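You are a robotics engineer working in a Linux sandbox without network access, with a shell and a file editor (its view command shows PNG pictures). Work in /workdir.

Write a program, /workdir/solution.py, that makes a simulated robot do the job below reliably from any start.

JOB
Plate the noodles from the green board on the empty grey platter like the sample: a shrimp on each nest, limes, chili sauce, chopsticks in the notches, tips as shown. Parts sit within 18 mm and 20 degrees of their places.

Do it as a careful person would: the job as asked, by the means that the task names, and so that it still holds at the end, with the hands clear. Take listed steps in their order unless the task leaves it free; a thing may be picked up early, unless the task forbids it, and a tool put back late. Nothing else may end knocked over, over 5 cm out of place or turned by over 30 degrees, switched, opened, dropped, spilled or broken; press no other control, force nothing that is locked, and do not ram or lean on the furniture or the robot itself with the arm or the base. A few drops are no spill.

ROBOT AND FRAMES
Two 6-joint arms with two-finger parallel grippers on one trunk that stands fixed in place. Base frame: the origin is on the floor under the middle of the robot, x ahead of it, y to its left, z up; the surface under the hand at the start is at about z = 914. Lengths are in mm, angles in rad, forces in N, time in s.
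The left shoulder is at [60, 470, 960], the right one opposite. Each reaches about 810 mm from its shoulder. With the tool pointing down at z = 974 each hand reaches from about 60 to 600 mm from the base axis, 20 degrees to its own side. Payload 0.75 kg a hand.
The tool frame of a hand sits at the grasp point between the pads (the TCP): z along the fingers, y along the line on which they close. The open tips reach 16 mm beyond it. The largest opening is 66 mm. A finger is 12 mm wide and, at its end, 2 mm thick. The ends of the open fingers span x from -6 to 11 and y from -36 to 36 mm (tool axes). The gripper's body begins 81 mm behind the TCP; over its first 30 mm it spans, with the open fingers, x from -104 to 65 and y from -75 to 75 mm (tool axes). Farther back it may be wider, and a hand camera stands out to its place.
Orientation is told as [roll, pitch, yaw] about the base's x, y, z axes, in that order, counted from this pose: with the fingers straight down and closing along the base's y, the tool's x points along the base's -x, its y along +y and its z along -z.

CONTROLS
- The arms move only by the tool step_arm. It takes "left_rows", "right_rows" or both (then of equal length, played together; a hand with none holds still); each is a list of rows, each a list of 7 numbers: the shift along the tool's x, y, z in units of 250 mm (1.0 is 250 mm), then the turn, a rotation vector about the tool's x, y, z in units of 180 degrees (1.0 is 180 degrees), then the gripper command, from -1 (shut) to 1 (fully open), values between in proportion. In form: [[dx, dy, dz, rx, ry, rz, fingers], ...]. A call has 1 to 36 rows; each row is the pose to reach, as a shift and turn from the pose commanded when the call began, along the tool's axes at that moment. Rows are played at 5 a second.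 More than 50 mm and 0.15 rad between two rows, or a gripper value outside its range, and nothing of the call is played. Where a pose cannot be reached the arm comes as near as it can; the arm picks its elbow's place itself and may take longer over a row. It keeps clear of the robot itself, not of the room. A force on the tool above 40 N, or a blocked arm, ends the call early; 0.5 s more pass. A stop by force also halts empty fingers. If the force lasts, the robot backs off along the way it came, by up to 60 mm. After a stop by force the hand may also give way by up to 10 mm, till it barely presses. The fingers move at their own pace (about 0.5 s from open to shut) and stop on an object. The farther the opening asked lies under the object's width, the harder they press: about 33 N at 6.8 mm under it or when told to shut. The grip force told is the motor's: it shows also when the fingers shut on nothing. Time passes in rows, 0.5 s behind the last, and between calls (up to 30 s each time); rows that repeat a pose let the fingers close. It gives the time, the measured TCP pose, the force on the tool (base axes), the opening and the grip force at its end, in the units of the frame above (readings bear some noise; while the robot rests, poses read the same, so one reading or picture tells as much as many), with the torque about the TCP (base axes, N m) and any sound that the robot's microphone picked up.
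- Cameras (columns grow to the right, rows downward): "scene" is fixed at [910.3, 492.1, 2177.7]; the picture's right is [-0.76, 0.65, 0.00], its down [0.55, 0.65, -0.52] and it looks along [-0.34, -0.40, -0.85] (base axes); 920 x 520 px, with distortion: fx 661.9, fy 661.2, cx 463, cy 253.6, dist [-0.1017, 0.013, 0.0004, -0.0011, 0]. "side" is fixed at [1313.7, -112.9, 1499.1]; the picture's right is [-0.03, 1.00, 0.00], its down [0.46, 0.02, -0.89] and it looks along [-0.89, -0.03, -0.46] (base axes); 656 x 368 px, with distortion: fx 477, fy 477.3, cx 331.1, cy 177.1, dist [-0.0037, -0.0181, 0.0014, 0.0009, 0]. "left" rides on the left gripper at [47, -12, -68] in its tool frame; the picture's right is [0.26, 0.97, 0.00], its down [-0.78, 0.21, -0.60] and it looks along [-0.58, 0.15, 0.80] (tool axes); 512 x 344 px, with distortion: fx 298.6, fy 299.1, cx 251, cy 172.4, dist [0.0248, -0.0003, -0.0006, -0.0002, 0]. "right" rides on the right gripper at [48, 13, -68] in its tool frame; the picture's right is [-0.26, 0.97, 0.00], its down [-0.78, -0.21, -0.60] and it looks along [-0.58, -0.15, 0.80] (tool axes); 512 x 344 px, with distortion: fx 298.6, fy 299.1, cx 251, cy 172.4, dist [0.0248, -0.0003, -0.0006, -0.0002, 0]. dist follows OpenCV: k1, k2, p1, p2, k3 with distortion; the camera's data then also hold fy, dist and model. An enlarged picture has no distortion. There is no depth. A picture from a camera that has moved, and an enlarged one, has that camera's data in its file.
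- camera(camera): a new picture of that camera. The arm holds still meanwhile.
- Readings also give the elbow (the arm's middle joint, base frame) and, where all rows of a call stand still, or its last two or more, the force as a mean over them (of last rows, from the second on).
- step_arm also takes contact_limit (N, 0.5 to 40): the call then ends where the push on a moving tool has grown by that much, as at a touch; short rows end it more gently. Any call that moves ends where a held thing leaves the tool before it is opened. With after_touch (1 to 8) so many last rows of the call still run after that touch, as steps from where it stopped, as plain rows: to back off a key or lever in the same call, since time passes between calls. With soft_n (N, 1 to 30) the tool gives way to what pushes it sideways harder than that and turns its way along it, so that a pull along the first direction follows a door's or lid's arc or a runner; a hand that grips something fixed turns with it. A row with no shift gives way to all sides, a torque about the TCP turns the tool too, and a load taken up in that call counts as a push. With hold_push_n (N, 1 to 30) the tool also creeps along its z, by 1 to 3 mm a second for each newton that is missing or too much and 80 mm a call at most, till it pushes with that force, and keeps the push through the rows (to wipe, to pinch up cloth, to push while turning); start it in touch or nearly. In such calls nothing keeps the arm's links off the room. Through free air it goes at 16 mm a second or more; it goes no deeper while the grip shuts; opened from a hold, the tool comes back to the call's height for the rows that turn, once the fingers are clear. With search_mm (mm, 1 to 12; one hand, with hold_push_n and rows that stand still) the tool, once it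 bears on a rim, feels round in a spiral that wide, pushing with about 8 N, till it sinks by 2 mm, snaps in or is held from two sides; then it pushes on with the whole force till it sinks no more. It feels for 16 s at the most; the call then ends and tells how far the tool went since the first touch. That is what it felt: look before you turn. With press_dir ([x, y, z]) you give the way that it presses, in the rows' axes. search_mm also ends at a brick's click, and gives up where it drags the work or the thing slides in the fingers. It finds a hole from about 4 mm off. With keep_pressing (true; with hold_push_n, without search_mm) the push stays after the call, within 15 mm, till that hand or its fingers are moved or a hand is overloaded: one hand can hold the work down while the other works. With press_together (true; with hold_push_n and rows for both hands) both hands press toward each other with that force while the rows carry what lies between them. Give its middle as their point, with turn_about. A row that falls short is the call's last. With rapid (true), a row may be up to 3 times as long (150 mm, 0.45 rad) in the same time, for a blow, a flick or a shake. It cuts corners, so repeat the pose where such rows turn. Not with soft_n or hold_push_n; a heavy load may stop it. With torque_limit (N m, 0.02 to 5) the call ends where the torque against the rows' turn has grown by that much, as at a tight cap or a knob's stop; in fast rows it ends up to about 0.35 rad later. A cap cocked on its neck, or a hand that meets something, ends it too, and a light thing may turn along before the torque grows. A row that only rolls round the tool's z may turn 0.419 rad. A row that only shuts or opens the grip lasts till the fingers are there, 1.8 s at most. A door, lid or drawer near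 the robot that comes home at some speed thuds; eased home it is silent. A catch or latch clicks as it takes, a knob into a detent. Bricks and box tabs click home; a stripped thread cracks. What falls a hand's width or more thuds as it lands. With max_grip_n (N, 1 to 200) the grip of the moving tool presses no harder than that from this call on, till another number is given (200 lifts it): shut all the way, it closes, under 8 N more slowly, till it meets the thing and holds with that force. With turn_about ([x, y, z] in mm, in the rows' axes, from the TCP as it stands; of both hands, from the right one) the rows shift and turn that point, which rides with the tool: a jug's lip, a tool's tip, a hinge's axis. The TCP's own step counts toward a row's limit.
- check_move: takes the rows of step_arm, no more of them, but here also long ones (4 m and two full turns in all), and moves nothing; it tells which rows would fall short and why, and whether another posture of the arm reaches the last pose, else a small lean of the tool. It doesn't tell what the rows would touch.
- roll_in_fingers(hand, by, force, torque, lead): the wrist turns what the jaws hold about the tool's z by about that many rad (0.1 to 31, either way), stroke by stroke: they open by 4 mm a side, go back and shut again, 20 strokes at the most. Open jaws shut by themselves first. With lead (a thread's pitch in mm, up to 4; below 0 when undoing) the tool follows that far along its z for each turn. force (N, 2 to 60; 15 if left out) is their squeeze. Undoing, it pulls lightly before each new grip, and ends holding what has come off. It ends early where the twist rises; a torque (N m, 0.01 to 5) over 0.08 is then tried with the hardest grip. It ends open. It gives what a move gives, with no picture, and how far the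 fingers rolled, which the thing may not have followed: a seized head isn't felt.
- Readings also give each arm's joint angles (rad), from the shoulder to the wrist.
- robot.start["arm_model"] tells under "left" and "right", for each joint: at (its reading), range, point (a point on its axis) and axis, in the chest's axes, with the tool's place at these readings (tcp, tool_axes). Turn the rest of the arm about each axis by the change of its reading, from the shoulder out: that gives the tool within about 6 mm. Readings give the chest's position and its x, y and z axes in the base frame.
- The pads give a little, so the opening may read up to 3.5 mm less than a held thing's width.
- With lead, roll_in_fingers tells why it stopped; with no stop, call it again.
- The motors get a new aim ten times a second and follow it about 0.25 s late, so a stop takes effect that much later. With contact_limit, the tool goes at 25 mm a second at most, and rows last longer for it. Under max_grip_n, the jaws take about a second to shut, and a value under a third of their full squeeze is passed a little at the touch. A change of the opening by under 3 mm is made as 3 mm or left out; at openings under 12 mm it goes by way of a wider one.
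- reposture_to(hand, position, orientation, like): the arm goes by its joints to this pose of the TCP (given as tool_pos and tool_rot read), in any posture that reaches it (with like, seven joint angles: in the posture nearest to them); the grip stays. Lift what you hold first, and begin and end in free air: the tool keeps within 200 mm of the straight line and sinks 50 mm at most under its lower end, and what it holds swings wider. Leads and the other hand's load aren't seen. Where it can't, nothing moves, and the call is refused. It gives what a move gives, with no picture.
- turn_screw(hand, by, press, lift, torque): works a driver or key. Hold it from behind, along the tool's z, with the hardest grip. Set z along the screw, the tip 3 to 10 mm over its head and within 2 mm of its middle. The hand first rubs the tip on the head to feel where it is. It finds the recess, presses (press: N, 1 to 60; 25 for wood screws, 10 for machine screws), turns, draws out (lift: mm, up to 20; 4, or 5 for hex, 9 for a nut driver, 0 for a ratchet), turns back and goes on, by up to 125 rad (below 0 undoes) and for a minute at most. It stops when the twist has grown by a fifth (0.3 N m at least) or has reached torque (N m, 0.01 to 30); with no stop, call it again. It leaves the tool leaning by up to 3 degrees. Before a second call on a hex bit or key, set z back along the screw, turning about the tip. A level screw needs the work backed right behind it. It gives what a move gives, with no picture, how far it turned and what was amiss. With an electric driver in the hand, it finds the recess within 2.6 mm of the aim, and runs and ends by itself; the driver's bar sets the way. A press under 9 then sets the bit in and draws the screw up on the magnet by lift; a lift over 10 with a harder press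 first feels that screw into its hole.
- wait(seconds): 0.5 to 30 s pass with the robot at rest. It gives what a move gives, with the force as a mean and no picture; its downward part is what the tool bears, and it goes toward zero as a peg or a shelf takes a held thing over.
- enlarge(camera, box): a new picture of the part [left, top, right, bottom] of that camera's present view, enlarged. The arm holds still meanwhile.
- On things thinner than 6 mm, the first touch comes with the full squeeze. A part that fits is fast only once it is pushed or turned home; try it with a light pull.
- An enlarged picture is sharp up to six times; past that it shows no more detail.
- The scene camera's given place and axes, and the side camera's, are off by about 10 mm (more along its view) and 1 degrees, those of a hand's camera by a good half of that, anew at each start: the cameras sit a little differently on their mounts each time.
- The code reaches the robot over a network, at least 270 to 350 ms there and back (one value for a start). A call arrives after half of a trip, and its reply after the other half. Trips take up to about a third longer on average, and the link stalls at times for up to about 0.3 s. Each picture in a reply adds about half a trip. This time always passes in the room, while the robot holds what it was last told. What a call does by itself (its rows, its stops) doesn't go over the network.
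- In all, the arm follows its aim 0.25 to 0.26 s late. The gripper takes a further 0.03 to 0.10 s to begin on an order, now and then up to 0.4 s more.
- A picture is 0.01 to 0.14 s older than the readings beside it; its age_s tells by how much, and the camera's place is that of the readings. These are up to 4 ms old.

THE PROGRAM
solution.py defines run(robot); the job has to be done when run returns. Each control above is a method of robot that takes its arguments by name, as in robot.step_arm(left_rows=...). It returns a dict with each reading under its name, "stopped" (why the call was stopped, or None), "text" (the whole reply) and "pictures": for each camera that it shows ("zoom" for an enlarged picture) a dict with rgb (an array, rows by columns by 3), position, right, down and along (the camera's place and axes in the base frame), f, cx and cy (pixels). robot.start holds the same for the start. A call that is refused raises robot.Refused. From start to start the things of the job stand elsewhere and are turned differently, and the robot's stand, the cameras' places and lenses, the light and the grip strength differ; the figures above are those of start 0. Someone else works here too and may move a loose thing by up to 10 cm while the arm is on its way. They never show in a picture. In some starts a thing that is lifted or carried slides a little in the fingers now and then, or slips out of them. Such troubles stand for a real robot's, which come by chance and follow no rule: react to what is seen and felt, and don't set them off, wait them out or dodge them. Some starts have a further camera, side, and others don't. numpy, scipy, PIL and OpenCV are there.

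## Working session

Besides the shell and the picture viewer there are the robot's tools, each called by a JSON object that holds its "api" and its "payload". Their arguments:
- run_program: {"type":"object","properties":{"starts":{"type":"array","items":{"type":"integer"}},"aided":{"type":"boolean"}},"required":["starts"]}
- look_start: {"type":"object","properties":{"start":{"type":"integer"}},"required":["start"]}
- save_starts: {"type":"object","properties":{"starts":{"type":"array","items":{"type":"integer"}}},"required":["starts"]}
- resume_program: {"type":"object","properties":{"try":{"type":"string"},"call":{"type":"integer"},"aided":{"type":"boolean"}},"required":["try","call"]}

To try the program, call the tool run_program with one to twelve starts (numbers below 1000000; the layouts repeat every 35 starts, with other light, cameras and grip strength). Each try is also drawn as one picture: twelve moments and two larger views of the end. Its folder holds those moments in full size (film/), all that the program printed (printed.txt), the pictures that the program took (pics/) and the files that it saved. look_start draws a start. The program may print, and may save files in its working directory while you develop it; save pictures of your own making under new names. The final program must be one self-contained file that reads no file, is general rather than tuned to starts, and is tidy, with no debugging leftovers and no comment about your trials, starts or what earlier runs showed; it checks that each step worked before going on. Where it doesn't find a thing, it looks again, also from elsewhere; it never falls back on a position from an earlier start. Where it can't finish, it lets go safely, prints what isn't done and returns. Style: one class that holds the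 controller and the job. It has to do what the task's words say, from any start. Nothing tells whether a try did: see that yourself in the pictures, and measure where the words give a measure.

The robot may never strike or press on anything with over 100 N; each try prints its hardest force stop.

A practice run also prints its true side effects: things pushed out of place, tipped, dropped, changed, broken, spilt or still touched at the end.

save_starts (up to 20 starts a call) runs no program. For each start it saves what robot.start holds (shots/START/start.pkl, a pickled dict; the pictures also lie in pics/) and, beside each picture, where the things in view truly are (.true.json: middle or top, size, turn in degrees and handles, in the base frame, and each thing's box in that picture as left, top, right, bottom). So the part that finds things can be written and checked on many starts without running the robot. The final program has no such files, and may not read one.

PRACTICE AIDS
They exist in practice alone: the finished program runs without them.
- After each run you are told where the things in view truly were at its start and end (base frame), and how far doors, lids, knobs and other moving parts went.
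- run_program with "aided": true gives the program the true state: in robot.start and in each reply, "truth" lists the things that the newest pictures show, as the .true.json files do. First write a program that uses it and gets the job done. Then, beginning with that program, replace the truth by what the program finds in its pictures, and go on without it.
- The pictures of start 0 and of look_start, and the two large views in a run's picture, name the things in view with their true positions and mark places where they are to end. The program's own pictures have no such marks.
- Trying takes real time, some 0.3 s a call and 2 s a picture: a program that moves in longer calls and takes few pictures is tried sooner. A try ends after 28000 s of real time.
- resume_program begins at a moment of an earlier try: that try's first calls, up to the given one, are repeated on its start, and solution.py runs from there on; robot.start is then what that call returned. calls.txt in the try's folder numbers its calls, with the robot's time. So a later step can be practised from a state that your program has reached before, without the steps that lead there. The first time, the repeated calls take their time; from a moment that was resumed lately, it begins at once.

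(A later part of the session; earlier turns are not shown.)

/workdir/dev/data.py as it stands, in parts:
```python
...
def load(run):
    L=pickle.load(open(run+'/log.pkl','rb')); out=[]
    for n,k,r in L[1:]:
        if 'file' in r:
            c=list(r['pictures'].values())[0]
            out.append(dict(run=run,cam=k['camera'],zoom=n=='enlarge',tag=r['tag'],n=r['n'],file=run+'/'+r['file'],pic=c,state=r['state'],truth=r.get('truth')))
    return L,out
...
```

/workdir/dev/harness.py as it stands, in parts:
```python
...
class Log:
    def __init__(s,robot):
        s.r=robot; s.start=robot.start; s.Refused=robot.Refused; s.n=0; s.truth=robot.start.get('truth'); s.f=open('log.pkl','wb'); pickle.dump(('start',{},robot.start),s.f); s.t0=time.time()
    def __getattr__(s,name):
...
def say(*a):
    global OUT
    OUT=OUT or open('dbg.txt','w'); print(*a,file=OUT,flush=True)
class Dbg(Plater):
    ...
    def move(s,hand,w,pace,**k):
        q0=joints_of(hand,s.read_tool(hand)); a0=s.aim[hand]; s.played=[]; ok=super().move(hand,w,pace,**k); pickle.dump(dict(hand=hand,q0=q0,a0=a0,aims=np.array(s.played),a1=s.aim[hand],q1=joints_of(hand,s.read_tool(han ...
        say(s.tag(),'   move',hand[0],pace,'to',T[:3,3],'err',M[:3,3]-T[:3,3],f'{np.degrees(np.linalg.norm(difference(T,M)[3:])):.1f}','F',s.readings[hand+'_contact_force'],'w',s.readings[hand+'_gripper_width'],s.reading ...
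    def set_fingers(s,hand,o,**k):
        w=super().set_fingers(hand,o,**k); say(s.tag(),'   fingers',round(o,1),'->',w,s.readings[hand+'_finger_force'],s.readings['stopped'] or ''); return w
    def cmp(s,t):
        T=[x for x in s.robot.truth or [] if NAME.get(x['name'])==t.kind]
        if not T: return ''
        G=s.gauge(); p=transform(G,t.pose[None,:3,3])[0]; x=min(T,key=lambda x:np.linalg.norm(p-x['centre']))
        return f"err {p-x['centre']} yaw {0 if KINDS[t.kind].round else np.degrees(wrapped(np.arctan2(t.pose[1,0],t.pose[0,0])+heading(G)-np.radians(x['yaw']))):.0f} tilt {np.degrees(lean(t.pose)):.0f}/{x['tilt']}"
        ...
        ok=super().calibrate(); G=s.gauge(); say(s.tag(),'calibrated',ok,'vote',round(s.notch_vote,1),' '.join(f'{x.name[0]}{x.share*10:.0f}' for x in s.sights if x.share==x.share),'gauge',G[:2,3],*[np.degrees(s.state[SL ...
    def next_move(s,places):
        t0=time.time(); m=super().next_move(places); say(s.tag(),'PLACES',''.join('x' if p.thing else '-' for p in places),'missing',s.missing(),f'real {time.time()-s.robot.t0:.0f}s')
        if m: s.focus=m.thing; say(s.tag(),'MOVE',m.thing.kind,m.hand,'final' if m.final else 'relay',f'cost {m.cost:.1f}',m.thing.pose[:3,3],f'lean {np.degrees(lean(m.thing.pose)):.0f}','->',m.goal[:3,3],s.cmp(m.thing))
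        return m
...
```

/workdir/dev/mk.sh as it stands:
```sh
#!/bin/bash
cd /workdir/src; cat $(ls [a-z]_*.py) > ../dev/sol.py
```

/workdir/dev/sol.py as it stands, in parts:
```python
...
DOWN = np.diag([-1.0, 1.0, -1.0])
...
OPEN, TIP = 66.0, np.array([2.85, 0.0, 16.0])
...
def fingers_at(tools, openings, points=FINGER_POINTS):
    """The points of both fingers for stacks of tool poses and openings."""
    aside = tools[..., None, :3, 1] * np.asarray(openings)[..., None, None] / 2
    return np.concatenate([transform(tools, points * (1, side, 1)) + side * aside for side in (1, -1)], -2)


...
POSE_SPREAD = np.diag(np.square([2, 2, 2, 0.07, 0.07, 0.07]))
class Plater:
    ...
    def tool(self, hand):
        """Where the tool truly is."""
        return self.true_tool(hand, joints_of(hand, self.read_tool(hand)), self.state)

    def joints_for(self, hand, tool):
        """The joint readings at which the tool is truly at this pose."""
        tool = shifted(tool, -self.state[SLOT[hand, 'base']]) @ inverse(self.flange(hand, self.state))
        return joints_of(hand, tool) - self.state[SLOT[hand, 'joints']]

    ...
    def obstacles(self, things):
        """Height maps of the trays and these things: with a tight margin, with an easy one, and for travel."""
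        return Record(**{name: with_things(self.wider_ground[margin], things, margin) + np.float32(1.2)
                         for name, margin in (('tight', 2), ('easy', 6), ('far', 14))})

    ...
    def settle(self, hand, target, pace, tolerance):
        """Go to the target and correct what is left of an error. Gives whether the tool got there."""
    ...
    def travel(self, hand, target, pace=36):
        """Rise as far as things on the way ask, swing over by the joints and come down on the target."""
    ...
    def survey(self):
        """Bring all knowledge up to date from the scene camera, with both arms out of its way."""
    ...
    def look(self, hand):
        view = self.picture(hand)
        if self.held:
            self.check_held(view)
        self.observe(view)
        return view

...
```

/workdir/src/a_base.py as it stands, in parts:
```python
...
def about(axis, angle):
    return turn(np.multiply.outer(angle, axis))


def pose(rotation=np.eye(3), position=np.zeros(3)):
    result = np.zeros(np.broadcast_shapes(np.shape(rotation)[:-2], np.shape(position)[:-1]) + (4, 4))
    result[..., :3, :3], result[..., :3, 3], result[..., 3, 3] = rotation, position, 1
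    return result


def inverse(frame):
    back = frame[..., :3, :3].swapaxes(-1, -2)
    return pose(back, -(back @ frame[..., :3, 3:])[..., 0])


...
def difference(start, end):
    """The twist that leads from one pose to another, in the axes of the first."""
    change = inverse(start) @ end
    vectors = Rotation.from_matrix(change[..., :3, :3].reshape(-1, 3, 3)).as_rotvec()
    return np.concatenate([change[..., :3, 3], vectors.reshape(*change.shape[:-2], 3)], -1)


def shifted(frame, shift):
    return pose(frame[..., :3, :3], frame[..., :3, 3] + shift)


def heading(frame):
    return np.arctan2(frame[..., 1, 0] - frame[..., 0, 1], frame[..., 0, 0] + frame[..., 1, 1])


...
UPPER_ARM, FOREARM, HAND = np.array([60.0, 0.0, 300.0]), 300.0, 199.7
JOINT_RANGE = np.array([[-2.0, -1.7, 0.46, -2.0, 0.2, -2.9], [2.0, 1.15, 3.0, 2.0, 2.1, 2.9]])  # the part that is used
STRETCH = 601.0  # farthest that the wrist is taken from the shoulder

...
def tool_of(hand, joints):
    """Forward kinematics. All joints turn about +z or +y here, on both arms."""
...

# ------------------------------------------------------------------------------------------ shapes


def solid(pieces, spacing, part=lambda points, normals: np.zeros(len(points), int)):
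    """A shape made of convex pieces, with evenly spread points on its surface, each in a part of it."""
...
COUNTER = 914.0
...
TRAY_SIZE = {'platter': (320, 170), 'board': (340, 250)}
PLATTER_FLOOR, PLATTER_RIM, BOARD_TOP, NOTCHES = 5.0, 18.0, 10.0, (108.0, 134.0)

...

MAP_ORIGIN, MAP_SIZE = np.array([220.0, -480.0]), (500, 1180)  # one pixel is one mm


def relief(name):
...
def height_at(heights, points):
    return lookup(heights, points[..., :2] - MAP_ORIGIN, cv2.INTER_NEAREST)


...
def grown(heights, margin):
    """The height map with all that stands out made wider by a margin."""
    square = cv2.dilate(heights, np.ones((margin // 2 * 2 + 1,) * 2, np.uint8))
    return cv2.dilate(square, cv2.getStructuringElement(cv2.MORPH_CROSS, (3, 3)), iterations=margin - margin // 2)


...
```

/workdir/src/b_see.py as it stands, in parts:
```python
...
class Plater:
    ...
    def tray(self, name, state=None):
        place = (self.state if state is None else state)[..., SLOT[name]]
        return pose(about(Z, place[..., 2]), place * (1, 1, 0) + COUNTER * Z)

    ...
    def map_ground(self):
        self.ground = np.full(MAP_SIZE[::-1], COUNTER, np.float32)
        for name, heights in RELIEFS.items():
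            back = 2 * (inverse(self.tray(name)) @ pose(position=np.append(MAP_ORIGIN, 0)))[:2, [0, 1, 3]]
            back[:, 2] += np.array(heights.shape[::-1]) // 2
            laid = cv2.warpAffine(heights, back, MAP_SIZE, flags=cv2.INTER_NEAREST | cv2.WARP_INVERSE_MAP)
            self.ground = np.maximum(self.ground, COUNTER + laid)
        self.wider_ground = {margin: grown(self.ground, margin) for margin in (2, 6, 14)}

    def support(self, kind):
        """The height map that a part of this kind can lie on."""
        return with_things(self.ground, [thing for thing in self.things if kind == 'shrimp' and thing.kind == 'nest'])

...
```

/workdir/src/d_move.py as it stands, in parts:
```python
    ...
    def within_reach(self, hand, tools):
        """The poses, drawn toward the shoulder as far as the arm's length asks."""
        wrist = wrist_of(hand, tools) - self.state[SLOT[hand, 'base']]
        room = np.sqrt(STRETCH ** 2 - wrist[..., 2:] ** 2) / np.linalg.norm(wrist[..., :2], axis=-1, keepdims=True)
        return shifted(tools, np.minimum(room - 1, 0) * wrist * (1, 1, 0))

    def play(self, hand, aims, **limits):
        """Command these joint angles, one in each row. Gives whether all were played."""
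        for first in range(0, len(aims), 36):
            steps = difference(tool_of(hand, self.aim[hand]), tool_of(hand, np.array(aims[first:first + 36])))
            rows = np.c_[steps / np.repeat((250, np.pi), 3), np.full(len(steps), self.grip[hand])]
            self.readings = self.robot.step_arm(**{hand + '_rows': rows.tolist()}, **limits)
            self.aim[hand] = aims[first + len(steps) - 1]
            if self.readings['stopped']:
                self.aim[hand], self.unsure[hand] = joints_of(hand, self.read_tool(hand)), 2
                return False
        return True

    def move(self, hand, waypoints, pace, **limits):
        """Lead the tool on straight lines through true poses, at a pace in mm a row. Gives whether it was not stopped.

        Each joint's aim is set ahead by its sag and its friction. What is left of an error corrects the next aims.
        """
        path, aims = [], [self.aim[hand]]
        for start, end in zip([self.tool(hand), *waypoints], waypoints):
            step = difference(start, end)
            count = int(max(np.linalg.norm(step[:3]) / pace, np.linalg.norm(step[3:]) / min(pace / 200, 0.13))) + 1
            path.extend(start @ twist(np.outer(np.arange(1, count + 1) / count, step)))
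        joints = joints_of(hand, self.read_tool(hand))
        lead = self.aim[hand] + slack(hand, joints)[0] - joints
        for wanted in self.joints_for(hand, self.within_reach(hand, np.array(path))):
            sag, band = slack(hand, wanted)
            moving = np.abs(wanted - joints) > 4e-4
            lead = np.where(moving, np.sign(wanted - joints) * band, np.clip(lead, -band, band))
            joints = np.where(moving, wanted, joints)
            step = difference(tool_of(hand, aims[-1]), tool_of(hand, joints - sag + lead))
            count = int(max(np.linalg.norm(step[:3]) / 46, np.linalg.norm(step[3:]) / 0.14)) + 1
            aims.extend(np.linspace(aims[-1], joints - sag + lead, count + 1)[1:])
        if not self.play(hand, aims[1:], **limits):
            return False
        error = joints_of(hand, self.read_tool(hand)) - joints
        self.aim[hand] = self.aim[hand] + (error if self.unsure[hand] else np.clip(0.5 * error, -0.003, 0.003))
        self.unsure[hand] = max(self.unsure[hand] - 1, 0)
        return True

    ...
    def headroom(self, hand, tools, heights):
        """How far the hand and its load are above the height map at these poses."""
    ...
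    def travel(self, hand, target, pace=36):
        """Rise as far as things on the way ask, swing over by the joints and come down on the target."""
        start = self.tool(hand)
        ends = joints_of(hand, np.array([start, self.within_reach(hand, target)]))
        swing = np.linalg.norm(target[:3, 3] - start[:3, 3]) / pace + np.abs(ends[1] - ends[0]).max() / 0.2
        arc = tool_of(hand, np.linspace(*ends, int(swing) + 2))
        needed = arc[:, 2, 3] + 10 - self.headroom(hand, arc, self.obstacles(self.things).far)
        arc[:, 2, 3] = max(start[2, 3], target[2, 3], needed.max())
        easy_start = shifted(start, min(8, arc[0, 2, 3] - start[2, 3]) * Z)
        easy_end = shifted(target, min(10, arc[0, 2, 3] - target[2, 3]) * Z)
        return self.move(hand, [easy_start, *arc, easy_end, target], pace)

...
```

```bash
cd /workdir; python - <<'E'
import re
p='src/a_base.py'; s=open(p).read()
s=s.replace("""JOINT_RANGE = np.array([[-2.0, -1.7, 0.46, -2.0, 0.2, -2.9], [2.0, 1.15, 3.0, 2.0, 2.1, 2.9]])  # the part that is used
""","""JOINT_RANGE = np.array([[-2.0, -1.7, 0.46, -2.0, 0.2, -2.9], [2.0, 1.15, 3.0, 2.0, 2.1, 2.9]])  # for grips
JOINT_STOPS = np.array([[-3.0, -1.78, 0.3, -3.0, 0.1, -3.02], [3.0, 1.2, 3.08, 3.0, 2.17, 3.02]])  # for the way there
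""")
s=s.replace("PLATTER_FLOOR, PLATTER_RIM, BOARD_TOP, NOTCHES = 5.0,","PLATTER_FLOOR, PLATTER_RIM, BOARD_TOP, NOTCHES = 6.0,")
s=s.replace('''

# ------------------------------------------------------------------------------------------ shapes
''','''

def in_rows(hand, start, end):
    """The way between two sets of joint angles, in steps that are short enough for a row."""
    for count in range(1, 200):
        joints = np.linspace(start, end, count + 1)
        steps = difference(tool_of(hand, joints[:-1]), tool_of(hand, joints[1:]))
        if (np.linalg.norm(steps.reshape(-1, 2, 3), axis=2) < (47, 0.14)).all():
            break
    return joints[1:]


# ------------------------------------------------------------------------------------------ shapes
''',1)
open(p,'w').write(s)
p='src/d_move.py'; s=open(p).read()
s=s.replace("""            if self.readings['stopped']:
""","""            if self.readings['stopped'] or 'out of reach' in self.readings['text']:
""")
s=s.replace("""        for wanted in self.joints_for(hand, self.within_reach(hand, np.array(path))):
""","""        for wanted in self.joints_for(hand, self.within_reach(hand, np.array(path))).clip(*JOINT_STOPS):
""")
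s=s.replace("""            step = difference(tool_of(hand, aims[-1]), tool_of(hand, joints - sag + lead))
            count = int(max(np.linalg.norm(step[:3]) / 46, np.linalg.norm(step[3:]) / 0.14)) + 1
            aims.extend(np.linspace(aims[-1], joints - sag + lead, count + 1)[1:])
""","""            aims.extend(in_rows(hand, aims[-1], joints - sag + lead))
""")
s=s.replace("""        needed = arc[:, 2, 3] + 10 - self.headroom(hand, arc, self.obstacles(self.things).far)
        arc[:, 2, 3] = max(start[2, 3], target[2, 3], needed.max())
""","""        heights = np.where(self.foreign, COUNTER + 140, self.obstacles(self.things).far)
        needed = arc[:, 2, 3] + np.maximum(10 - self.headroom(hand, arc, heights), 0)
        arc[:, 2, 3] = (needed - 0.4 * np.linalg.norm(arc[:, None, :2, 3] - arc[:, :2, 3], axis=-1)).max(1)
""")
open(p,'w').write(s)
E
python - <<'E'
import json,glob,numpy as np
names={}
for s in range(35):
    for c in ('scene','side'):
        try: L=json.load(open(f'/workdir/shots/{s}/pics/000_{c}.true.json'))['things']
        except FileNotFoundError: continue
        for t in L: names.setdefault(t['name'],[]).append(t['centre']+list(t.get('size',[0,0,0]))+[t['yaw']])
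np.set_printoptions(suppress=True,precision=0,linewidth=200)
for n,v in names.items():
    v=np.array(v,float); print(n,len(v),v.min(0),v.max(0))
E
cat dev/mont.py
```

```text
oblong platter 70 [ 376. -226.  923.  320.  170.   18. -179.] [533. -25. 923. 320. 170.  18. 175.]
noodle nest 210 [ 307.   54.  935.   56.   56.   30. -168.] [634. 485. 939.  56.  56.  30. 180.]
jumbo shrimp 210 [ 293.   10.  921.   44.   43.   14. -179.] [631. 521. 931.  44.  43.  14. 172.]
lime wedge 140 [ 283.  -34.  919.   54.   24.   21. -176.] [617. 485. 934.  54.  24.  21. 179.]
chili sauce dish 70 [ 305.  -25.  931.   52.   52.   22. -174.] [580. 255. 935.  52.  52.  22. 159.]
red chopstick 140 [ 318.  152.  942.    8.  220.    8. -180.] [454. 415. 942.   8. 220.   8. 180.]
garnish board 62 [411. 125. 926. 340. 250.  24. -98.] [509. 370. 926. 340. 250.  24. -75.]
sample dish 14 [ 441. -563.  966.  340.  235.  105. -104.] [ 518. -368.  966.  340.  235.  105.  -75.]
import cv2,sys,numpy as np
def mont(ims,cols,w=None,labels=None):
    ims=[cv2.imread(i) if isinstance(i,str) else i for i in ims]
    if w: ims=[cv2.resize(i,(w,int(i.shape[0]*w/i.shape[1])),interpolation=cv2.INTER_AREA) for i in ims]
    H=max(i.shape[0] for i in ims); W=max(i.shape[1] for i in ims)
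    rows=(len(ims)+cols-1)//cols; o=np.zeros((rows*H,cols*W,3),np.uint8)
    for k,i in enumerate(ims):
        y,x=k//cols*H,k%cols*W; o[y:y+i.shape[0],x:x+i.shape[1]]=i
        if labels: cv2.putText(o,str(labels[k]),(x+4,y+14),0,0.45,(0,255,0),1)
    return o
if __name__=='__main__':
    out,cols,w=sys.argv[1],int(sys.argv[2]),int(sys.argv[3]); fs=sys.argv[4:]
    cv2.imwrite(out,mont(fs,cols,w or None,[f.split('/')[-1][:-4] for f in fs]))
```

```bash
cd /workdir; python - <<'E'
p='src/d_move.py'; s=open(p).read()
s=s.replace("""        heights = np.where(self.foreign, COUNTER + 140, self.obstacles(self.things).far)
        needed = arc[:, 2, 3] + np.maximum(10 - self.headroom(hand, arc, heights), 0)
""","""        needed = arc[:, 2, 3] + np.maximum(10 - self.headroom(hand, arc, self.obstacles(self.things).far), 0)
""")
open(p,'w').write(s)
p='src/b_see.py'; s=open(p).read()
s=s.replace("""        self.wider_ground = {margin: grown(self.ground, margin) for margin in (2, 6, 14)}
""","""        self.wider_ground = {margin: grown(self.ground, margin) for margin in (2, 6, 14)}
        x, y = np.meshgrid(*(np.arange(size) + origin for size, origin in zip(MAP_SIZE, MAP_ORIGIN)))
        foreign = (x > 700) | (y < self.tray('platter')[1, 3] - 175) | (y > self.tray('board')[1, 3] + 290)
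        self.wider_ground[14][foreign] = COUNTER + SURROUNDINGS
""")
open(p,'w').write(s)
p='src/a_base.py'; s=open(p).read()
s=s.replace("""MAP_ORIGIN, MAP_SIZE = np.array([220.0, -480.0]), (500, 1180)  # one pixel is one mm
""","""MAP_ORIGIN, MAP_SIZE = np.array([220.0, -480.0]), (500, 1180)  # one pixel is one mm
SURROUNDINGS = 120.0  # height allowed for the sample, the stove and what else stands round the work
""")
open(p,'w').write(s)
p='dev/harness.py'; s=open(p).read()
s=s.replace("""    def next_move(s,places):
        t0=time.time();""","""    def dump(s):
        D={k:v for k,v in s.__dict__.items() if k not in('robot','mv','sights','ground','wider_ground','focus')}
        D['things']=[Record(**{k:(None if k=='view' else v) for k,v in t.__dict__.items()}) for t in s.things]
        D['readings']={k:v for k,v in s.readings.items() if k!='pictures'}; D['n']=s.robot.n; D['truth']=s.robot.truth
        pickle.dump(D,open(f'st{s.robot.n:03d}.pkl','wb'))
    @classmethod
    def resumed(cls,robot,folder,n):
        import lg
        D=pickle.load(open(f'/workdir/runs/{folder}/st{n:03d}.pkl','rb')); start=pickle.load(open(f'/workdir/runs/{folder}/log.pkl','rb'))[2]
        robot=Log(robot,start); robot.n=D.pop('n'); robot.truth=D.pop('truth'); s=cls(robot); s.__dict__.update(D); s.map_ground(); return s
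    def next_move(s,places):
        s.dump(); t0=time.time();""")
s=s.replace("""    def __init__(s,robot):
        s.r=robot; s.start=robot.start; s.Refused=robot.Refused; s.n=0; s.truth=robot.start.get('truth'); s.f=open('log.pkl','wb'); pickle.dump(('start',{},robot.start),s.f)""","""    def __init__(s,robot,start=None):
        s.r=robot; s.start=start or robot.start; s.Refused=robot.Refused; s.n=0; s.truth=s.start.get('truth'); s.f=open('log.pkl','wb'); pickle.dump(('start',{},s.start),s.f)""")
s=s.replace("s.readings['stopped'] or '',s.readings.get('sound')","(s.readings['stopped'] or '')[:70],'SHORT'*('out of reach' in s.readings['text']),s.readings.get('sound')")
open(p,'w').write(s)
E
bash dev/mk.sh; cat solution.py
cat > dev/x0.py <<'E'
from harness import *
class Cal(Dbg):
    def next_move(s,places):
        super().next_move(places); return None
def run(robot):
    import harness; harness.run(robot,Cal)
E
cat > solution.py <<'E'
import sys; sys.path.insert(0,'/workdir/dev')
from x0 import run
E
```

```text
import sys; sys.path.insert(0,'/workdir/dev')
from harness import run
```

{"api": "run_program", "payload": {"starts": [7], "aided": true}}

```text
start 7: the program ran to its end; ended at 117 s after 41 calls; force stops 0; side effects: none; picture: runs/011_start7/film.png
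truly, at the start (base frame, mm): oblong platter middle [456.0, -43.0, 923.0], turned -7.0 degrees; noodle nest middle [553.0, 465.0, 939.0], turned -97.0 degrees; noodle nest middle [521.0, 375.0, 939.0], turned -121.0 degrees; noodle nest middle [585.0, 278.0, 937.0], turned 114.0 degrees; jumbo shrimp middle [322.0, 425.0, 921.0], turned -113.0 degrees; jumbo shrimp middle [293.0, 238.0, 921.0], turned -96.0 degrees; jumbo shrimp middle [317.0, 342.0, 927.0], turned -36.0 degrees; lime wedge middle [545.0, 201.0, 934.0], turned -130.0 degrees; lime wedge middle [466.0, 314.0, 934.0], turned -9.0 degrees; chili sauce dish middle [419.0, 197.0, 933.0], turned 52.0 degrees; red chopstick middle [413.0, 411.0, 942.0], turned 173.0 degrees; red chopstick middle [377.0, 415.0, 942.0], turned 173.0 degrees; garnish board middle [464.0, 370.0, 926.0], turned -97.0 degrees; sample dish middle [497.0, -434.0, 966.0], turned -104.0 degrees
truly, at the end (base frame, mm): oblong platter middle [456.0, -43.0, 923.0], turned -7.0 degrees; noodle nest middle [553.0, 465.0, 939.0], turned -97.0 degrees; noodle nest middle [521.0, 375.0, 939.0], turned -121.0 degrees; noodle nest middle [585.0, 278.0, 937.0], turned 114.0 degrees; jumbo shrimp middle [322.0, 425.0, 921.0], turned -113.0 degrees; jumbo shrimp middle [293.0, 238.0, 921.0], turned -96.0 degrees; jumbo shrimp middle [317.0, 342.0, 927.0], turned -36.0 degrees; lime wedge middle [545.0, 201.0, 934.0], turned -130.0 degrees; lime wedge middle [466.0, 314.0, 934.0], turned -9.0 degrees; chili sauce dish middle [419.0, 197.0, 933.0], turned 52.0 degrees; red chopstick middle [413.0, 411.0, 942.0], turned 173.0 degrees; red chopstick middle [377.0, 415.0, 942.0], turned 173.0 degrees; sample dish middle [497.0, -434.0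, 966.0], turned -104.0 degrees
empty: ['nest', 'nest', 'nest', 'shrimp', 'shrimp', 'shrimp', 'lime', 'lime', 'dish', 'stick', 'stick']
```

```bash
cd /workdir; cat > dev/x1.py <<'E'
from harness import *
def trial(s,hand,kind,near,site,bearing,sway,tilt,clear,opening,force,wig=True):
    def get():
        c=[t for t in s.things if t.kind==kind and np.linalg.norm(t.pose[:2,3]-near)<45]
        return c[0] if c else None
    if not get(): s.survey()
    th=s.focus=get()
    def grip():
        T=[]
        for flip in (0,np.pi):
            ax=about(Z,np.radians(bearing))@about(X,np.radians(sway))@about(Y,np.radians(tilt))@DOWN@about(Z,flip)
            base=pose(about(Z,heading(th.pose)),th.pose[:3,3])
            t=base@pose(ax,site)@pose(position=-TIP); p=fingers_at(t,opening); d=(p[:,2]-height_at(s.ground,p)).min()-clear
            T.append(t@pose(position=Z*d/-t[2,2]))
        return min(T,key=lambda t:abs(s.joints_for(hand,t)[5]))
    s.grip[hand]=2*opening/OPEN-1
    s.travel(hand,grip()@pose(position=-48*Z)); s.look(hand)
    th=s.focus=get(); g=grip(); home=th.pose.copy()
    s.move(hand,[g@pose(position=-36*Z)],8); s.settle(hand,g,6,1.0)
    p=fingers_at(s.tool(hand),opening); c=(p[:,2]-height_at(s.ground,p)).min()
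    w=s.set_fingers(hand,0,max_grip_n=force); T0=s.tool(hand)
    s.things=[t for t in s.things if t is not th]; s.held=th; th.in_hand=ih=inverse(T0)@th.pose
    ok=s.move(hand,[shifted(T0,8*Z),shifted(T0,45*Z)],8); ws=[w,s.readings[hand+'_gripper_width']]
    if ok: ok=s.move(hand,[shifted(T0,(0,25,45)),shifted(T0,(0,-25,45)),shifted(T0,(0,25,45))]+[shifted(T0,(0,0,45))]*20+[shifted(T0,(0,0,30))],24); ws.append(s.readings[hand+'_gripper_width'])
    res='LOST'
    if ok and ws[-1]>3:
        s.look(hand); d=difference(ih,th.in_hand); res=f'ok shift {th.in_hand[:3,3]-ih[:3,3]} turn {np.degrees(ih[:3,:3]@d[3:])} '+s.cmp(th)
        s.move(hand,[shifted(T0,6*Z)],6); s.move(hand,[shifted(T0,1*Z)],3)
    say('TRIAL',kind,site,'b',bearing,'sway',sway,'tilt',tilt,'clear',clear,f'({c:.1f})','F',force,'w',ws,res)
    th.pose=home; th.spread=POSE_SPREAD; s.things.append(th); s.held=None
    s.set_fingers(hand,opening); s.move(hand,[s.tool(hand)@pose(position=-48*Z)],10); s.look(hand)
def run(robot):
    s=Dbg.resumed(robot,'011_start7',41)
    try:
        for site,b,op in(((0,-8,-6),90,66),((0,-4,-6),90,66),((0,0,-6),90,66)):
            for clear in(1,4):
                trial(s,'left','lime',(466,314),site,b,0,0,clear,op,4)
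        for sway in(0,-12,-22):
            for clear in (0.7,3):
                trial(s,'left','lime',(466,314),(0,1,-7),0,sway,0,clear,33,4)
        for F in(2,7):
            trial(s,'left','lime',(466,314),(0,1,-7),0,-12,0,3,33,F)
    except Exception: say(traceback.format_exc())
E
cat > solution.py <<'E'
import sys; sys.path.insert(0,'/workdir/dev')
from x1 import run
E
```

```text
(no output)
```

{"api": "resume_program", "payload": {"try": "011_start7", "call": 41, "aided": true}}

```text
start 7: the program ran to its end; ended at 375 s after 142 calls; force stops 0; side effects: none; picture: runs/012_start7/film.png
truly, at the start (base frame, mm): oblong platter middle [456.0, -43.0, 923.0], turned -7.0 degrees; noodle nest middle [553.0, 465.0, 939.0], turned -97.0 degrees; noodle nest middle [521.0, 375.0, 939.0], turned -121.0 degrees; noodle nest middle [585.0, 278.0, 937.0], turned 114.0 degrees; jumbo shrimp middle [322.0, 425.0, 921.0], turned -113.0 degrees; jumbo shrimp middle [293.0, 238.0, 921.0], turned -96.0 degrees; jumbo shrimp middle [317.0, 342.0, 927.0], turned -36.0 degrees; lime wedge middle [545.0, 201.0, 934.0], turned -130.0 degrees; lime wedge middle [466.0, 314.0, 934.0], turned -9.0 degrees; chili sauce dish middle [419.0, 197.0, 933.0], turned 52.0 degrees; red chopstick middle [413.0, 411.0, 942.0], turned 173.0 degrees; red chopstick middle [377.0, 415.0, 942.0], turned 173.0 degrees; garnish board middle [464.0, 370.0, 926.0], turned -97.0 degrees; sample dish middle [497.0, -434.0, 966.0], turned -104.0 degrees
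truly, at the end (base frame, mm): oblong platter middle [456.0, -43.0, 923.0], turned -7.0 degrees; noodle nest middle [554.0, 465.0, 939.0], turned -96.0 degrees; noodle nest middle [522.0, 375.0, 939.0], turned -120.0 degrees; noodle nest middle [588.0, 278.0, 937.0], turned 114.0 degrees; jumbo shrimp middle [322.0, 425.0, 921.0], turned -113.0 degrees; jumbo shrimp middle [293.0, 238.0, 921.0], turned -96.0 degrees; jumbo shrimp middle [312.0, 342.0, 921.0], turned -44.0 degrees; lime wedge middle [547.0, 201.0, 934.0], turned -129.0 degrees; lime wedge middle [468.0, 313.0, 934.0], turned -1.0 degrees; chili sauce dish middle [419.0, 194.0, 932.0], turned 52.0 degrees; red chopstick middle [414.0, 410.0, 942.0], turned 173.0 degrees; red chopstick middle [378.0, 415.0, 942.0], turned 173.0 degrees; garnish board middle [465.0, 369.0, 926.0], turned -96.0 degrees; burner cap middle [870.0, 248.0, 929.0], turned -90.0 degrees; sample dish middle [497.0, -434.0, 966.0], turned -104.0 degrees
```

```bash
cd /workdir; d=$(ls -d runs/* | tail -1); echo $d; grep -A12 "Traceback" $d/dbg.txt; grep "TRIAL" $d/dbg.txt | cut -c1-230
```

```text
runs/012_start7
TRIAL lime (0, -8, -6) b 90 sway 0 tilt 0 clear 1 (1.8) F 4 w [52.6, 28.8] LOST
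TRIAL lime (0, -8, -6) b 90 sway 0 tilt 0 clear 4 (4.3) F 4 w [50.4, 36.1] LOST
TRIAL lime (0, -4, -6) b 90 sway 0 tilt 0 clear 1 (1.4) F 4 w [52.8, 41.8] LOST
TRIAL lime (0, -4, -6) b 90 sway 0 tilt 0 clear 4 (4.1) F 4 w [51.7, 37.8] LOST
TRIAL lime (0, 0, -6) b 90 sway 0 tilt 0 clear 1 (1.1) F 4 w [51.7, 51.5, 51.5] ok shift [0.3 0.1 0.7] turn [-0.7 -4.4 -0.7] err [ 0.4 -0.9 -1.8] yaw 0 tilt 2/0
TRIAL lime (0, 0, -6) b 90 sway 0 tilt 0 clear 4 (3.4) F 4 w [50.6, 50.6, 50.6] ok shift [-0.3  0.3  1.3] turn [ 2.2 -4.5  2.1] err [ 2.4 -1.7 -2.7] yaw -2 tilt 3/0
TRIAL lime (0, 1, -7) b 0 sway 0 tilt 0 clear 0.7 (1.0) F 4 w [23.5, 0.0] LOST
TRIAL lime (0, 1, -7) b 0 sway 0 tilt 0 clear 3 (2.8) F 4 w [18.9, 5.5] LOST
TRIAL lime (0, 1, -7) b 0 sway -12 tilt 0 clear 0.7 (1.3) F 4 w [20.2, 0.0] LOST
TRIAL lime (0, 1, -7) b 0 sway -12 tilt 0 clear 3 (2.7) F 4 w [19.4, 7.3] LOST
TRIAL lime (0, 1, -7) b 0 sway -22 tilt 0 clear 0.7 (1.1) F 4 w [18.5, 5.1] LOST
TRIAL lime (0, 1, -7) b 0 sway -22 tilt 0 clear 3 (2.4) F 4 w [16.5, 0.0] LOST
TRIAL lime (0, 1, -7) b 0 sway -12 tilt 0 clear 3 (3.0) F 2 w [18.7, 5.3] LOST
TRIAL lime (0, 1, -7) b 0 sway -12 tilt 0 clear 3 (2.2) F 7 w [15.0, 14.7, 14.7] ok shift [-0.5 -0.   0.3] turn [ 9.5 -1.3  2.7] err [ 1.2 -0.9 -2.7] yaw -0 tilt 7/6
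```

```bash
cd /workdir; cat > dev/x2.py <<'E'
from x1 import *
def run(robot):
    s=Dbg.resumed(robot,'011_start7',41)
    try:
        for y,clear,F in((2,2,4),(4,2,4),(6,2,4),(8,2,4),(2,6,4),(-2,2,4),(-2,2,6.5),(-4,2,6.5),(-8,2,6.5),(4,2,6.5),(6,2,6.5),(0,8,6.5),(-4,8,6.5)):
            trial(s,'left','lime',(466,314),(0,y,-6),90,0,0,clear,66,F)
        for sway,clear,F in((-12,1.5,6.5),(0,1.5,6.5),(-12,3,6.5),(-30,1.5,6.5),(12,1.5,6.5),(-12,1.5,10),(0,1.5,10),(0,1.5,20)):
            trial(s,'left','lime',(466,314),(0,1,-7),0,sway,0,clear,33,F)
    except Exception: say(traceback.format_exc())
E
cat > solution.py <<'E'
import sys; sys.path.insert(0,'/workdir/dev')
from x2 import run
E
```

```text
(no output)
```

{"api": "resume_program", "payload": {"try": "011_start7", "call": 41, "aided": true}}

```text
start 7: the program ran to its end; ended at 537 s after 222 calls; force stops 0; side effects: none; picture: runs/013_start7/film.png
truly, at the start (base frame, mm): oblong platter middle [456.0, -43.0, 923.0], turned -7.0 degrees; noodle nest middle [553.0, 465.0, 939.0], turned -97.0 degrees; noodle nest middle [521.0, 375.0, 939.0], turned -121.0 degrees; noodle nest middle [585.0, 278.0, 937.0], turned 114.0 degrees; jumbo shrimp middle [322.0, 425.0, 921.0], turned -113.0 degrees; jumbo shrimp middle [293.0, 238.0, 921.0], turned -96.0 degrees; jumbo shrimp middle [317.0, 342.0, 927.0], turned -36.0 degrees; lime wedge middle [545.0, 201.0, 934.0], turned -130.0 degrees; lime wedge middle [466.0, 314.0, 934.0], turned -9.0 degrees; chili sauce dish middle [419.0, 197.0, 933.0], turned 52.0 degrees; red chopstick middle [413.0, 411.0, 942.0], turned 173.0 degrees; red chopstick middle [377.0, 415.0, 942.0], turned 173.0 degrees; garnish board middle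 [464.0, 370.0, 926.0], turned -97.0 degrees; sample dish middle [497.0, -434.0, 966.0], turned -104.0 degrees
truly, at the end (base frame, mm): oblong platter middle [456.0, -43.0, 923.0], turned -7.0 degrees; noodle nest middle [553.0, 465.0, 939.0], turned -97.0 degrees; noodle nest middle [521.0, 375.0, 939.0], turned -121.0 degrees; noodle nest middle [586.0, 278.0, 937.0], turned 114.0 degrees; jumbo shrimp middle [322.0, 425.0, 921.0], turned -113.0 degrees; jumbo shrimp middle [293.0, 238.0, 921.0], turned -96.0 degrees; jumbo shrimp middle [317.0, 342.0, 927.0], turned -36.0 degrees; lime wedge middle [545.0, 201.0, 934.0], turned -130.0 degrees; lime wedge middle [470.0, 281.0, 934.0], turned 7.0 degrees; chili sauce dish middle [418.0, 196.0, 933.0], turned 53.0 degrees; red chopstick middle [413.0, 411.0, 942.0], turned 173.0 degrees; red chopstick middle [377.0, 415.0, 942.0], turned 173.0 degrees; garnish board middle [464.0, 370.0, 926.0], turned -97.0 degrees; burner cap middle [870.0, 248.0, 929.0], turned -90.0 degrees; sample dish middle [497.0, -434.0, 966.0], turned -104.0 degrees
```

```bash
cd /workdir; d=$(ls -d runs/* | tail -1); echo $d; grep -A12 "Traceback" $d/dbg.txt; grep "TRIAL" $d/dbg.txt | cut -c1-230
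```

```text
runs/013_start7
TRIAL lime (0, 2, -6) b 90 sway 0 tilt 0 clear 2 (2.0) F 4 w [49.5, 38.3] LOST
TRIAL lime (0, 4, -6) b 90 sway 0 tilt 0 clear 2 (1.7) F 4 w [47.3, 35.6] LOST
TRIAL lime (0, 6, -6) b 90 sway 0 tilt 0 clear 2 (2.2) F 4 w [46.2, 38.1] LOST
TRIAL lime (0, 8, -6) b 90 sway 0 tilt 0 clear 2 (2.1) F 4 w [0.0, 0.0, 0.0] LOST
TRIAL lime (0, 2, -6) b 90 sway 0 tilt 0 clear 6 (6.0) F 4 w [46.9, 33.2] LOST
TRIAL lime (0, -2, -6) b 90 sway 0 tilt 0 clear 2 (2.0) F 4 w [51.0, 51.0, 51.0] ok shift [-2.5  1.3  1.7] turn [ 0.1 -3.1  3.1] err [ 0.5 -2.4 -4.9] yaw 0 tilt 0/1
TRIAL lime (0, -2, -6) b 90 sway 0 tilt 0 clear 2 (2.8) F 6.5 w [51.3, 51.3, 51.0] ok shift [-1.3  0.5  1.8] turn [ 2.9 -6.1  0.7] err [ 0.  -2.1 -3.2] yaw -0 tilt 4/3
TRIAL lime (0, -4, -6) b 90 sway 0 tilt 0 clear 2 (2.0) F 6.5 w [51.0, 51.3, 51.3] ok shift [-1.5  1.1  0.8] turn [ 2.7 -2.4 -1. ] err [ 1.  -1.8 -3.3] yaw -1 tilt 0/0
TRIAL lime (0, -8, -6) b 90 sway 0 tilt 0 clear 2 (1.6) F 6.5 w [51.3, 38.9] LOST
TRIAL lime (0, 4, -6) b 90 sway 0 tilt 0 clear 2 (2.3) F 6.5 w [46.4, 32.8] LOST
TRIAL lime (0, 6, -6) b 90 sway 0 tilt 0 clear 2 (2.0) F 6.5 w [0.0, 0.0, 0.0] LOST
TRIAL lime (0, 0, -6) b 90 sway 0 tilt 0 clear 8 (8.4) F 6.5 w [49.5, 49.5, 49.5] ok shift [-0.9 -0.3  3.1] turn [ 4.1 -2.9  2.3] err [ 0.3 -2.8 -4.7] yaw 1 tilt 2/0
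TRIAL lime (0, -4, -6) b 90 sway 0 tilt 0 clear 8 (8.3) F 6.5 w [50.6, 39.8] LOST
TRIAL lime (0, 1, -7) b 0 sway -12 tilt 0 clear 1.5 (2.1) F 6.5 w [19.4, 17.6, 0.0] LOST
TRIAL lime (0, 1, -7) b 0 sway 0 tilt 0 clear 1.5 (1.5) F 6.5 w [22.7, 8.8] LOST
TRIAL lime (0, 1, -7) b 0 sway -12 tilt 0 clear 3 (3.4) F 6.5 w [18.5, 0.2] LOST
TRIAL lime (0, 1, -7) b 0 sway -30 tilt 0 clear 1.5 (1.4) F 6.5 w [16.9, 0.0] LOST
TRIAL lime (0, 1, -7) b 0 sway 12 tilt 0 clear 1.5 (1.5) F 6.5 w [21.6, 0.0] LOST
TRIAL lime (0, 1, -7) b 0 sway -12 tilt 0 clear 1.5 (2.1) F 10 w [19.1, 17.6, 17.6] ok shift [-0.4  0.3  1.4] turn [ 6.8 -3.4  4.7] err [ 0.  -1.2 -0.7] yaw -3 tilt 7/6
TRIAL lime (0, 1, -7) b 0 sway 0 tilt 0 clear 1.5 (1.1) F 10 w [22.2, 20.7, 20.7] ok shift [-1.1 -0.5  0.2] turn [-0.8  2.1  5.3] err [ 0.7 -1.1  0.9] yaw -6 tilt 3/3
TRIAL lime (0, 1, -7) b 0 sway 0 tilt 0 clear 1.5 (1.7) F 20 w [20.5, 0.0] LOST
```

```bash
cd /workdir; sed -i 's/def trial(s,hand,kind,near,site,bearing,sway,tilt,clear,opening,force,wig=True)/def trial(s,hand,kind,near,site,bearing,sway,tilt,clear,opening,force,flips=(0,np.pi))/; s/for flip in (0,np.pi):/for flip in flips:/' dev/x1.py
sed -i "s/'tilt',tilt,'clear'/'tilt',tilt,'xdir',np.round((inverse(home)@T0)[:2,0]),'clear'/" dev/x1.py
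cat > dev/x2.py <<'E'
from x1 import *
def run(robot):
    s=Dbg.resumed(robot,'011_start7',41)
    try:
        for fl in(0,np.pi):
          for y,clear,F in((-8,2,13),(-6,2,13),(-4,2,13),(-2,2,13),(0,2,13),(2,2,13),(4,2,13),(-4,6,13),(-1,6,13),(2,6,13)):
            trial(s,'left','lime',(466,314),(0,y,-6),90,0,0,clear,66,F,(fl,))
        trial(s,'left','nest',(521,375),(0,0,-6),0,0,0,6,66,200)
        trial(s,'left','shrimp',(322,425),(1,2.8,1),88,0,0,3,60,200)
        trial(s,'left','lime',(466,314),(0,-2,-6),90,0,0,2,66,200)
    except Exception: say(traceback.format_exc())
E
```

```text
(no output)
```

{"api": "resume_program", "payload": {"try": "011_start7", "call": 41, "aided": true}}

```text
start 7: the program ran to its end; ended at 313 s after 93 calls; force stops 0; side effects: none; picture: runs/014_start7/film.png
truly, at the start (base frame, mm): oblong platter middle [456.0, -43.0, 923.0], turned -7.0 degrees; noodle nest middle [553.0, 465.0, 939.0], turned -97.0 degrees; noodle nest middle [521.0, 375.0, 939.0], turned -121.0 degrees; noodle nest middle [585.0, 278.0, 937.0], turned 114.0 degrees; jumbo shrimp middle [322.0, 425.0, 921.0], turned -113.0 degrees; jumbo shrimp middle [293.0, 238.0, 921.0], turned -96.0 degrees; jumbo shrimp middle [317.0, 342.0, 927.0], turned -36.0 degrees; lime wedge middle [545.0, 201.0, 934.0], turned -130.0 degrees; lime wedge middle [466.0, 314.0, 934.0], turned -9.0 degrees; chili sauce dish middle [419.0, 197.0, 933.0], turned 52.0 degrees; red chopstick middle [413.0, 411.0, 942.0], turned 173.0 degrees; red chopstick middle [377.0, 415.0, 942.0], turned 173.0 degrees; garnish board middle [464.0, 370.0, 926.0], turned -97.0 degrees; sample dish middle [497.0, -434.0, 966.0], turned -104.0 degrees
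truly, at the end (base frame, mm): oblong platter middle [456.0, -43.0, 923.0], turned -7.0 degrees; noodle nest middle [553.0, 465.0, 939.0], turned -97.0 degrees; noodle nest middle [521.0, 375.0, 939.0], turned -121.0 degrees; noodle nest middle [585.0, 278.0, 937.0], turned 114.0 degrees; jumbo shrimp middle [322.0, 425.0, 921.0], turned -113.0 degrees; jumbo shrimp middle [293.0, 238.0, 921.0], turned -96.0 degrees; jumbo shrimp middle [317.0, 342.0, 927.0], turned -36.0 degrees; lime wedge middle [545.0, 201.0, 934.0], turned -130.0 degrees; lime wedge middle [480.0, 270.0, 934.0], turned 7.0 degrees; chili sauce dish middle [418.0, 197.0, 933.0], turned 52.0 degrees; red chopstick middle [413.0, 411.0, 942.0], turned 173.0 degrees; red chopstick middle [377.0, 415.0, 942.0], turned 173.0 degrees; sample dish middle [497.0, -434.0, 966.0], turned -104.0 degrees
```

```bash
cd /workdir; d=$(ls -d runs/* | tail -1); echo $d; grep -A12 "Traceback" $d/dbg.txt; grep "TRIAL" $d/dbg.txt | cut -c7-200 | sed 's/b 90 sway 0 tilt 0//'
```

```text
runs/014_start7
Traceback (most recent call last):
  File "/workdir/dev/x2.py", line 7, in run
    trial(s,'left','lime',(466,314),(0,y,-6),90,0,0,clear,66,F,(fl,))
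    ~~~~~^^^^^^^^^^^^^^^^^^^^^^^^^^^^^^^^^^^^^^^^^^^^^^^^^^^^^^^^^^^^
  File "/workdir/dev/x1.py", line 17, in trial
    s.travel(hand,grip()@pose(position=-48*Z)); s.look(hand)
                  ~~~~^^
  File "/workdir/dev/x1.py", line 12, in grip
    base=pose(about(Z,heading(th.pose)),th.pose[:3,3])
                              ^^^^^^^
AttributeError: 'NoneType' object has no attribute 'pose'

lime (0, -8, -6)  xdir [ 0. -1.] clear 2 (2.3) F 13 w [50.6, 28.2] LOST
lime (0, -6, -6)  xdir [-0. -1.] clear 2 (1.7) F 13 w [50.4, 32.1] LOST
lime (0, -4, -6)  xdir [-0. -1.] clear 2 (1.1) F 13 w [50.4, 50.4, 50.4] ok shift [-1.5  0.6  1.5] turn [2.9 1.2 1.3] err [-1.4  1.1 -2.6] yaw -2 tilt 3/0
lime (0, -2, -6)  xdir [ 0. -1.] clear 2 (2.4) F 13 w [49.3, 49.3, 49.3] ok shift [-1.5  0.2  1.1] turn [ 1.7  2.4 -0.1] err [-0.8  1.2 -2.4] yaw 0 tilt 2/0
lime (0, 0, -6)  xdir [-0. -1.] clear 2 (2.3) F 13 w [49.5, 49.5, 49.5] ok shift [-2.  -0.5  0.7] turn [ 1.6  3.8 -0.7] err [-0.7  0.5 -2.4] yaw 1 tilt 1/0
lime (0, 2, -6)  xdir [-0. -1.] clear 2 (1.4) F 13 w [35.9, 0.0, 0.0] LOST
lime (0, 4, -6)  xdir [ 0. -1.] clear 2 (1.7) F 13 w [0.0, 0.0, 0.0] LOST
lime (0, -4, -6)  xdir [-0. -1.] clear 6 (6.4) F 13 w [25.7, 0.0, 0.0] LOST
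```

```bash
cd /workdir; cat > dev/x1.py <<'E'
from harness import *
def trial(s,hand,kind,near,site,bearing,sway,tilt,clear,opening,force,flips=(0,np.pi),pre=None,pace=8):
    def get():
        c=[t for t in s.things if t.kind==kind and np.linalg.norm(t.pose[:2,3]-near)<70]
        return c[0] if c else None
    if not get(): s.survey()
    th=s.focus=get()
    def grip():
        T=[]
        for flip in flips:
            ax=about(Z,np.radians(bearing))@about(X,np.radians(sway))@about(Y,np.radians(tilt))@DOWN@about(Z,flip)
            base=pose(about(Z,heading(th.pose)),th.pose[:3,3])
            t=base@pose(ax,site)@pose(position=-TIP); p=fingers_at(t,opening); d=(p[:,2]-height_at(s.ground,p)).min()-clear
            T.append(shifted(t,-d*Z))
        return min(T,key=lambda t:abs(s.joints_for(hand,t)[5]))
    s.grip[hand]=2*opening/OPEN-1
    for k in range(2):
        if np.linalg.norm(difference(s.tool(hand),grip()@pose(position=-48*Z))*(1,1,1,60,60,60))>8 or not hasattr(s,'looked'):
            s.travel(hand,grip()@pose(position=-48*Z)); s.look(hand); s.looked=1
            if not get(): s.survey()
            th=s.focus=get()
    g=grip(); home=th.pose.copy()
    s.move(hand,[g@pose(position=-36*Z)],8); s.settle(hand,g,6,1.0)
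    p=fingers_at(s.tool(hand),opening); c=(p[:,2]-height_at(s.ground,p)).min(); e=(inverse(home)@s.tool(hand))[:3,3]-(inverse(home)@g)[:3,3]
    ws=[s.set_fingers(hand,0,max_grip_n=pre)] if pre else []
    ws+=[s.set_fingers(hand,0,max_grip_n=force)]; T0=s.tool(hand); f=s.readings[hand+'_finger_force']
    s.things=[t for t in s.things if t is not th]; s.held=th; th.in_hand=ih=inverse(T0)@th.pose
    ok=s.move(hand,[shifted(T0,8*Z),shifted(T0,30*Z)],pace); ws+=[s.readings[hand+'_gripper_width']]
    if ok and ws[-1]>3: ok=s.move(hand,[shifted(T0,(0,15,30)),shifted(T0,(0,-15,30)),shifted(T0,(0,15,30))]+[shifted(T0,(0,0,30))]*12,24); ws.append(s.readings[hand+'_gripper_width'])
    res='LOST'
    if ok and ws[-1]>3:
        s.look(hand); d=difference(ih,th.in_hand); res=f'ok turn {np.round(np.degrees(d[3:]))} '+s.cmp(th).split('yaw')[-1]
        back=np.append(near-home[:2,3],0); back*=min(1,15/np.linalg.norm(back)); home=shifted(home,back)
        s.move(hand,[shifted(T0,back+9*Z),shifted(T0,back+6*Z),shifted(T0,back+1.5*Z)],6)
    say('TRIAL',kind[0],site[:2],'b',bearing,'sw',sway,'ti',tilt,'xd',np.round((inverse(home)@T0)[:2,0]),'cl',clear,f'({c:.1f})','e',e[:2],'F',pre or '',force,f,'w',*ws,res)
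    th.pose=home; th.spread=POSE_SPREAD; s.things.append(th); s.held=None
    s.set_fingers(hand,opening); s.move(hand,[s.tool(hand)@pose(position=-48*Z)],10); s.look(hand)
E
cat > dev/x2.py <<'E'
from x1 import *
def run(robot):
    s=Dbg.resumed(robot,'011_start7',41)
    try:
        trial(s,'left','nest',(521,375),(0,0,-6),0,0,0,6,66,200)
        trial(s,'left','shrimp',(322,425),(1,2.8,1),88,0,0,3,60,200)
        for ti in(0,30):
          for sw in(0,-10):
            for cl in(-0.7,1.2):
              for F in(3,9,15):
                trial(s,'left','lime',(466,300),(0,1,-7),0,sw,-ti,cl,33,F,pre=4 if F>4 else None)
    except Exception: say(traceback.format_exc())
E
```

```text
(no output)
```

{"api": "resume_program", "payload": {"try": "011_start7", "call": 41, "aided": true}}

```text
start 7: the program ran to its end; ended at 633 s after 303 calls; force stops 0; side effects: sd nest1 broken; sd shrimp0 broken; picture: runs/015_start7/film.png
truly, at the start (base frame, mm): oblong platter middle [456.0, -43.0, 923.0], turned -7.0 degrees; noodle nest middle [553.0, 465.0, 939.0], turned -97.0 degrees; noodle nest middle [521.0, 375.0, 939.0], turned -121.0 degrees; noodle nest middle [585.0, 278.0, 937.0], turned 114.0 degrees; jumbo shrimp middle [322.0, 425.0, 921.0], turned -113.0 degrees; jumbo shrimp middle [293.0, 238.0, 921.0], turned -96.0 degrees; jumbo shrimp middle [317.0, 342.0, 927.0], turned -36.0 degrees; lime wedge middle [545.0, 201.0, 934.0], turned -130.0 degrees; lime wedge middle [466.0, 314.0, 934.0], turned -9.0 degrees; chili sauce dish middle [419.0, 197.0, 933.0], turned 52.0 degrees; red chopstick middle [413.0, 411.0, 942.0], turned 173.0 degrees; red chopstick middle [377.0, 415.0, 942.0], turned 173.0 degrees; garnish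 board middle [464.0, 370.0, 926.0], turned -97.0 degrees; sample dish middle [497.0, -434.0, 966.0], turned -104.0 degrees
truly, at the end (base frame, mm): oblong platter middle [456.0, -43.0, 923.0], turned -7.0 degrees; noodle nest middle [555.0, 465.0, 939.0], turned -96.0 degrees; noodle nest middle [519.0, 380.0, 939.0], turned -120.0 degrees; noodle nest middle [588.0, 278.0, 937.0], turned 115.0 degrees; jumbo shrimp middle [317.0, 427.0, 921.0], turned -113.0 degrees; jumbo shrimp middle [293.0, 238.0, 921.0], turned -96.0 degrees; jumbo shrimp middle [317.0, 342.0, 927.0], turned -37.0 degrees; lime wedge middle [548.0, 200.0, 934.0], turned -129.0 degrees; lime wedge middle [467.0, 294.0, 934.0], turned -22.0 degrees; chili sauce dish middle [420.0, 194.0, 932.0], turned 52.0 degrees; red chopstick middle [415.0, 410.0, 942.0], turned 174.0 degrees; red chopstick middle [379.0, 414.0, 942.0], turned 174.0 degrees; garnish board middle [465.0, 369.0, 926.0], turned -96.0 degrees; sample dish middle [497.0, -434.0, 966.0], turned -104.0 degrees; burner cap middle [870.0, 248.0, 929.0], turned -90.0 degrees
```

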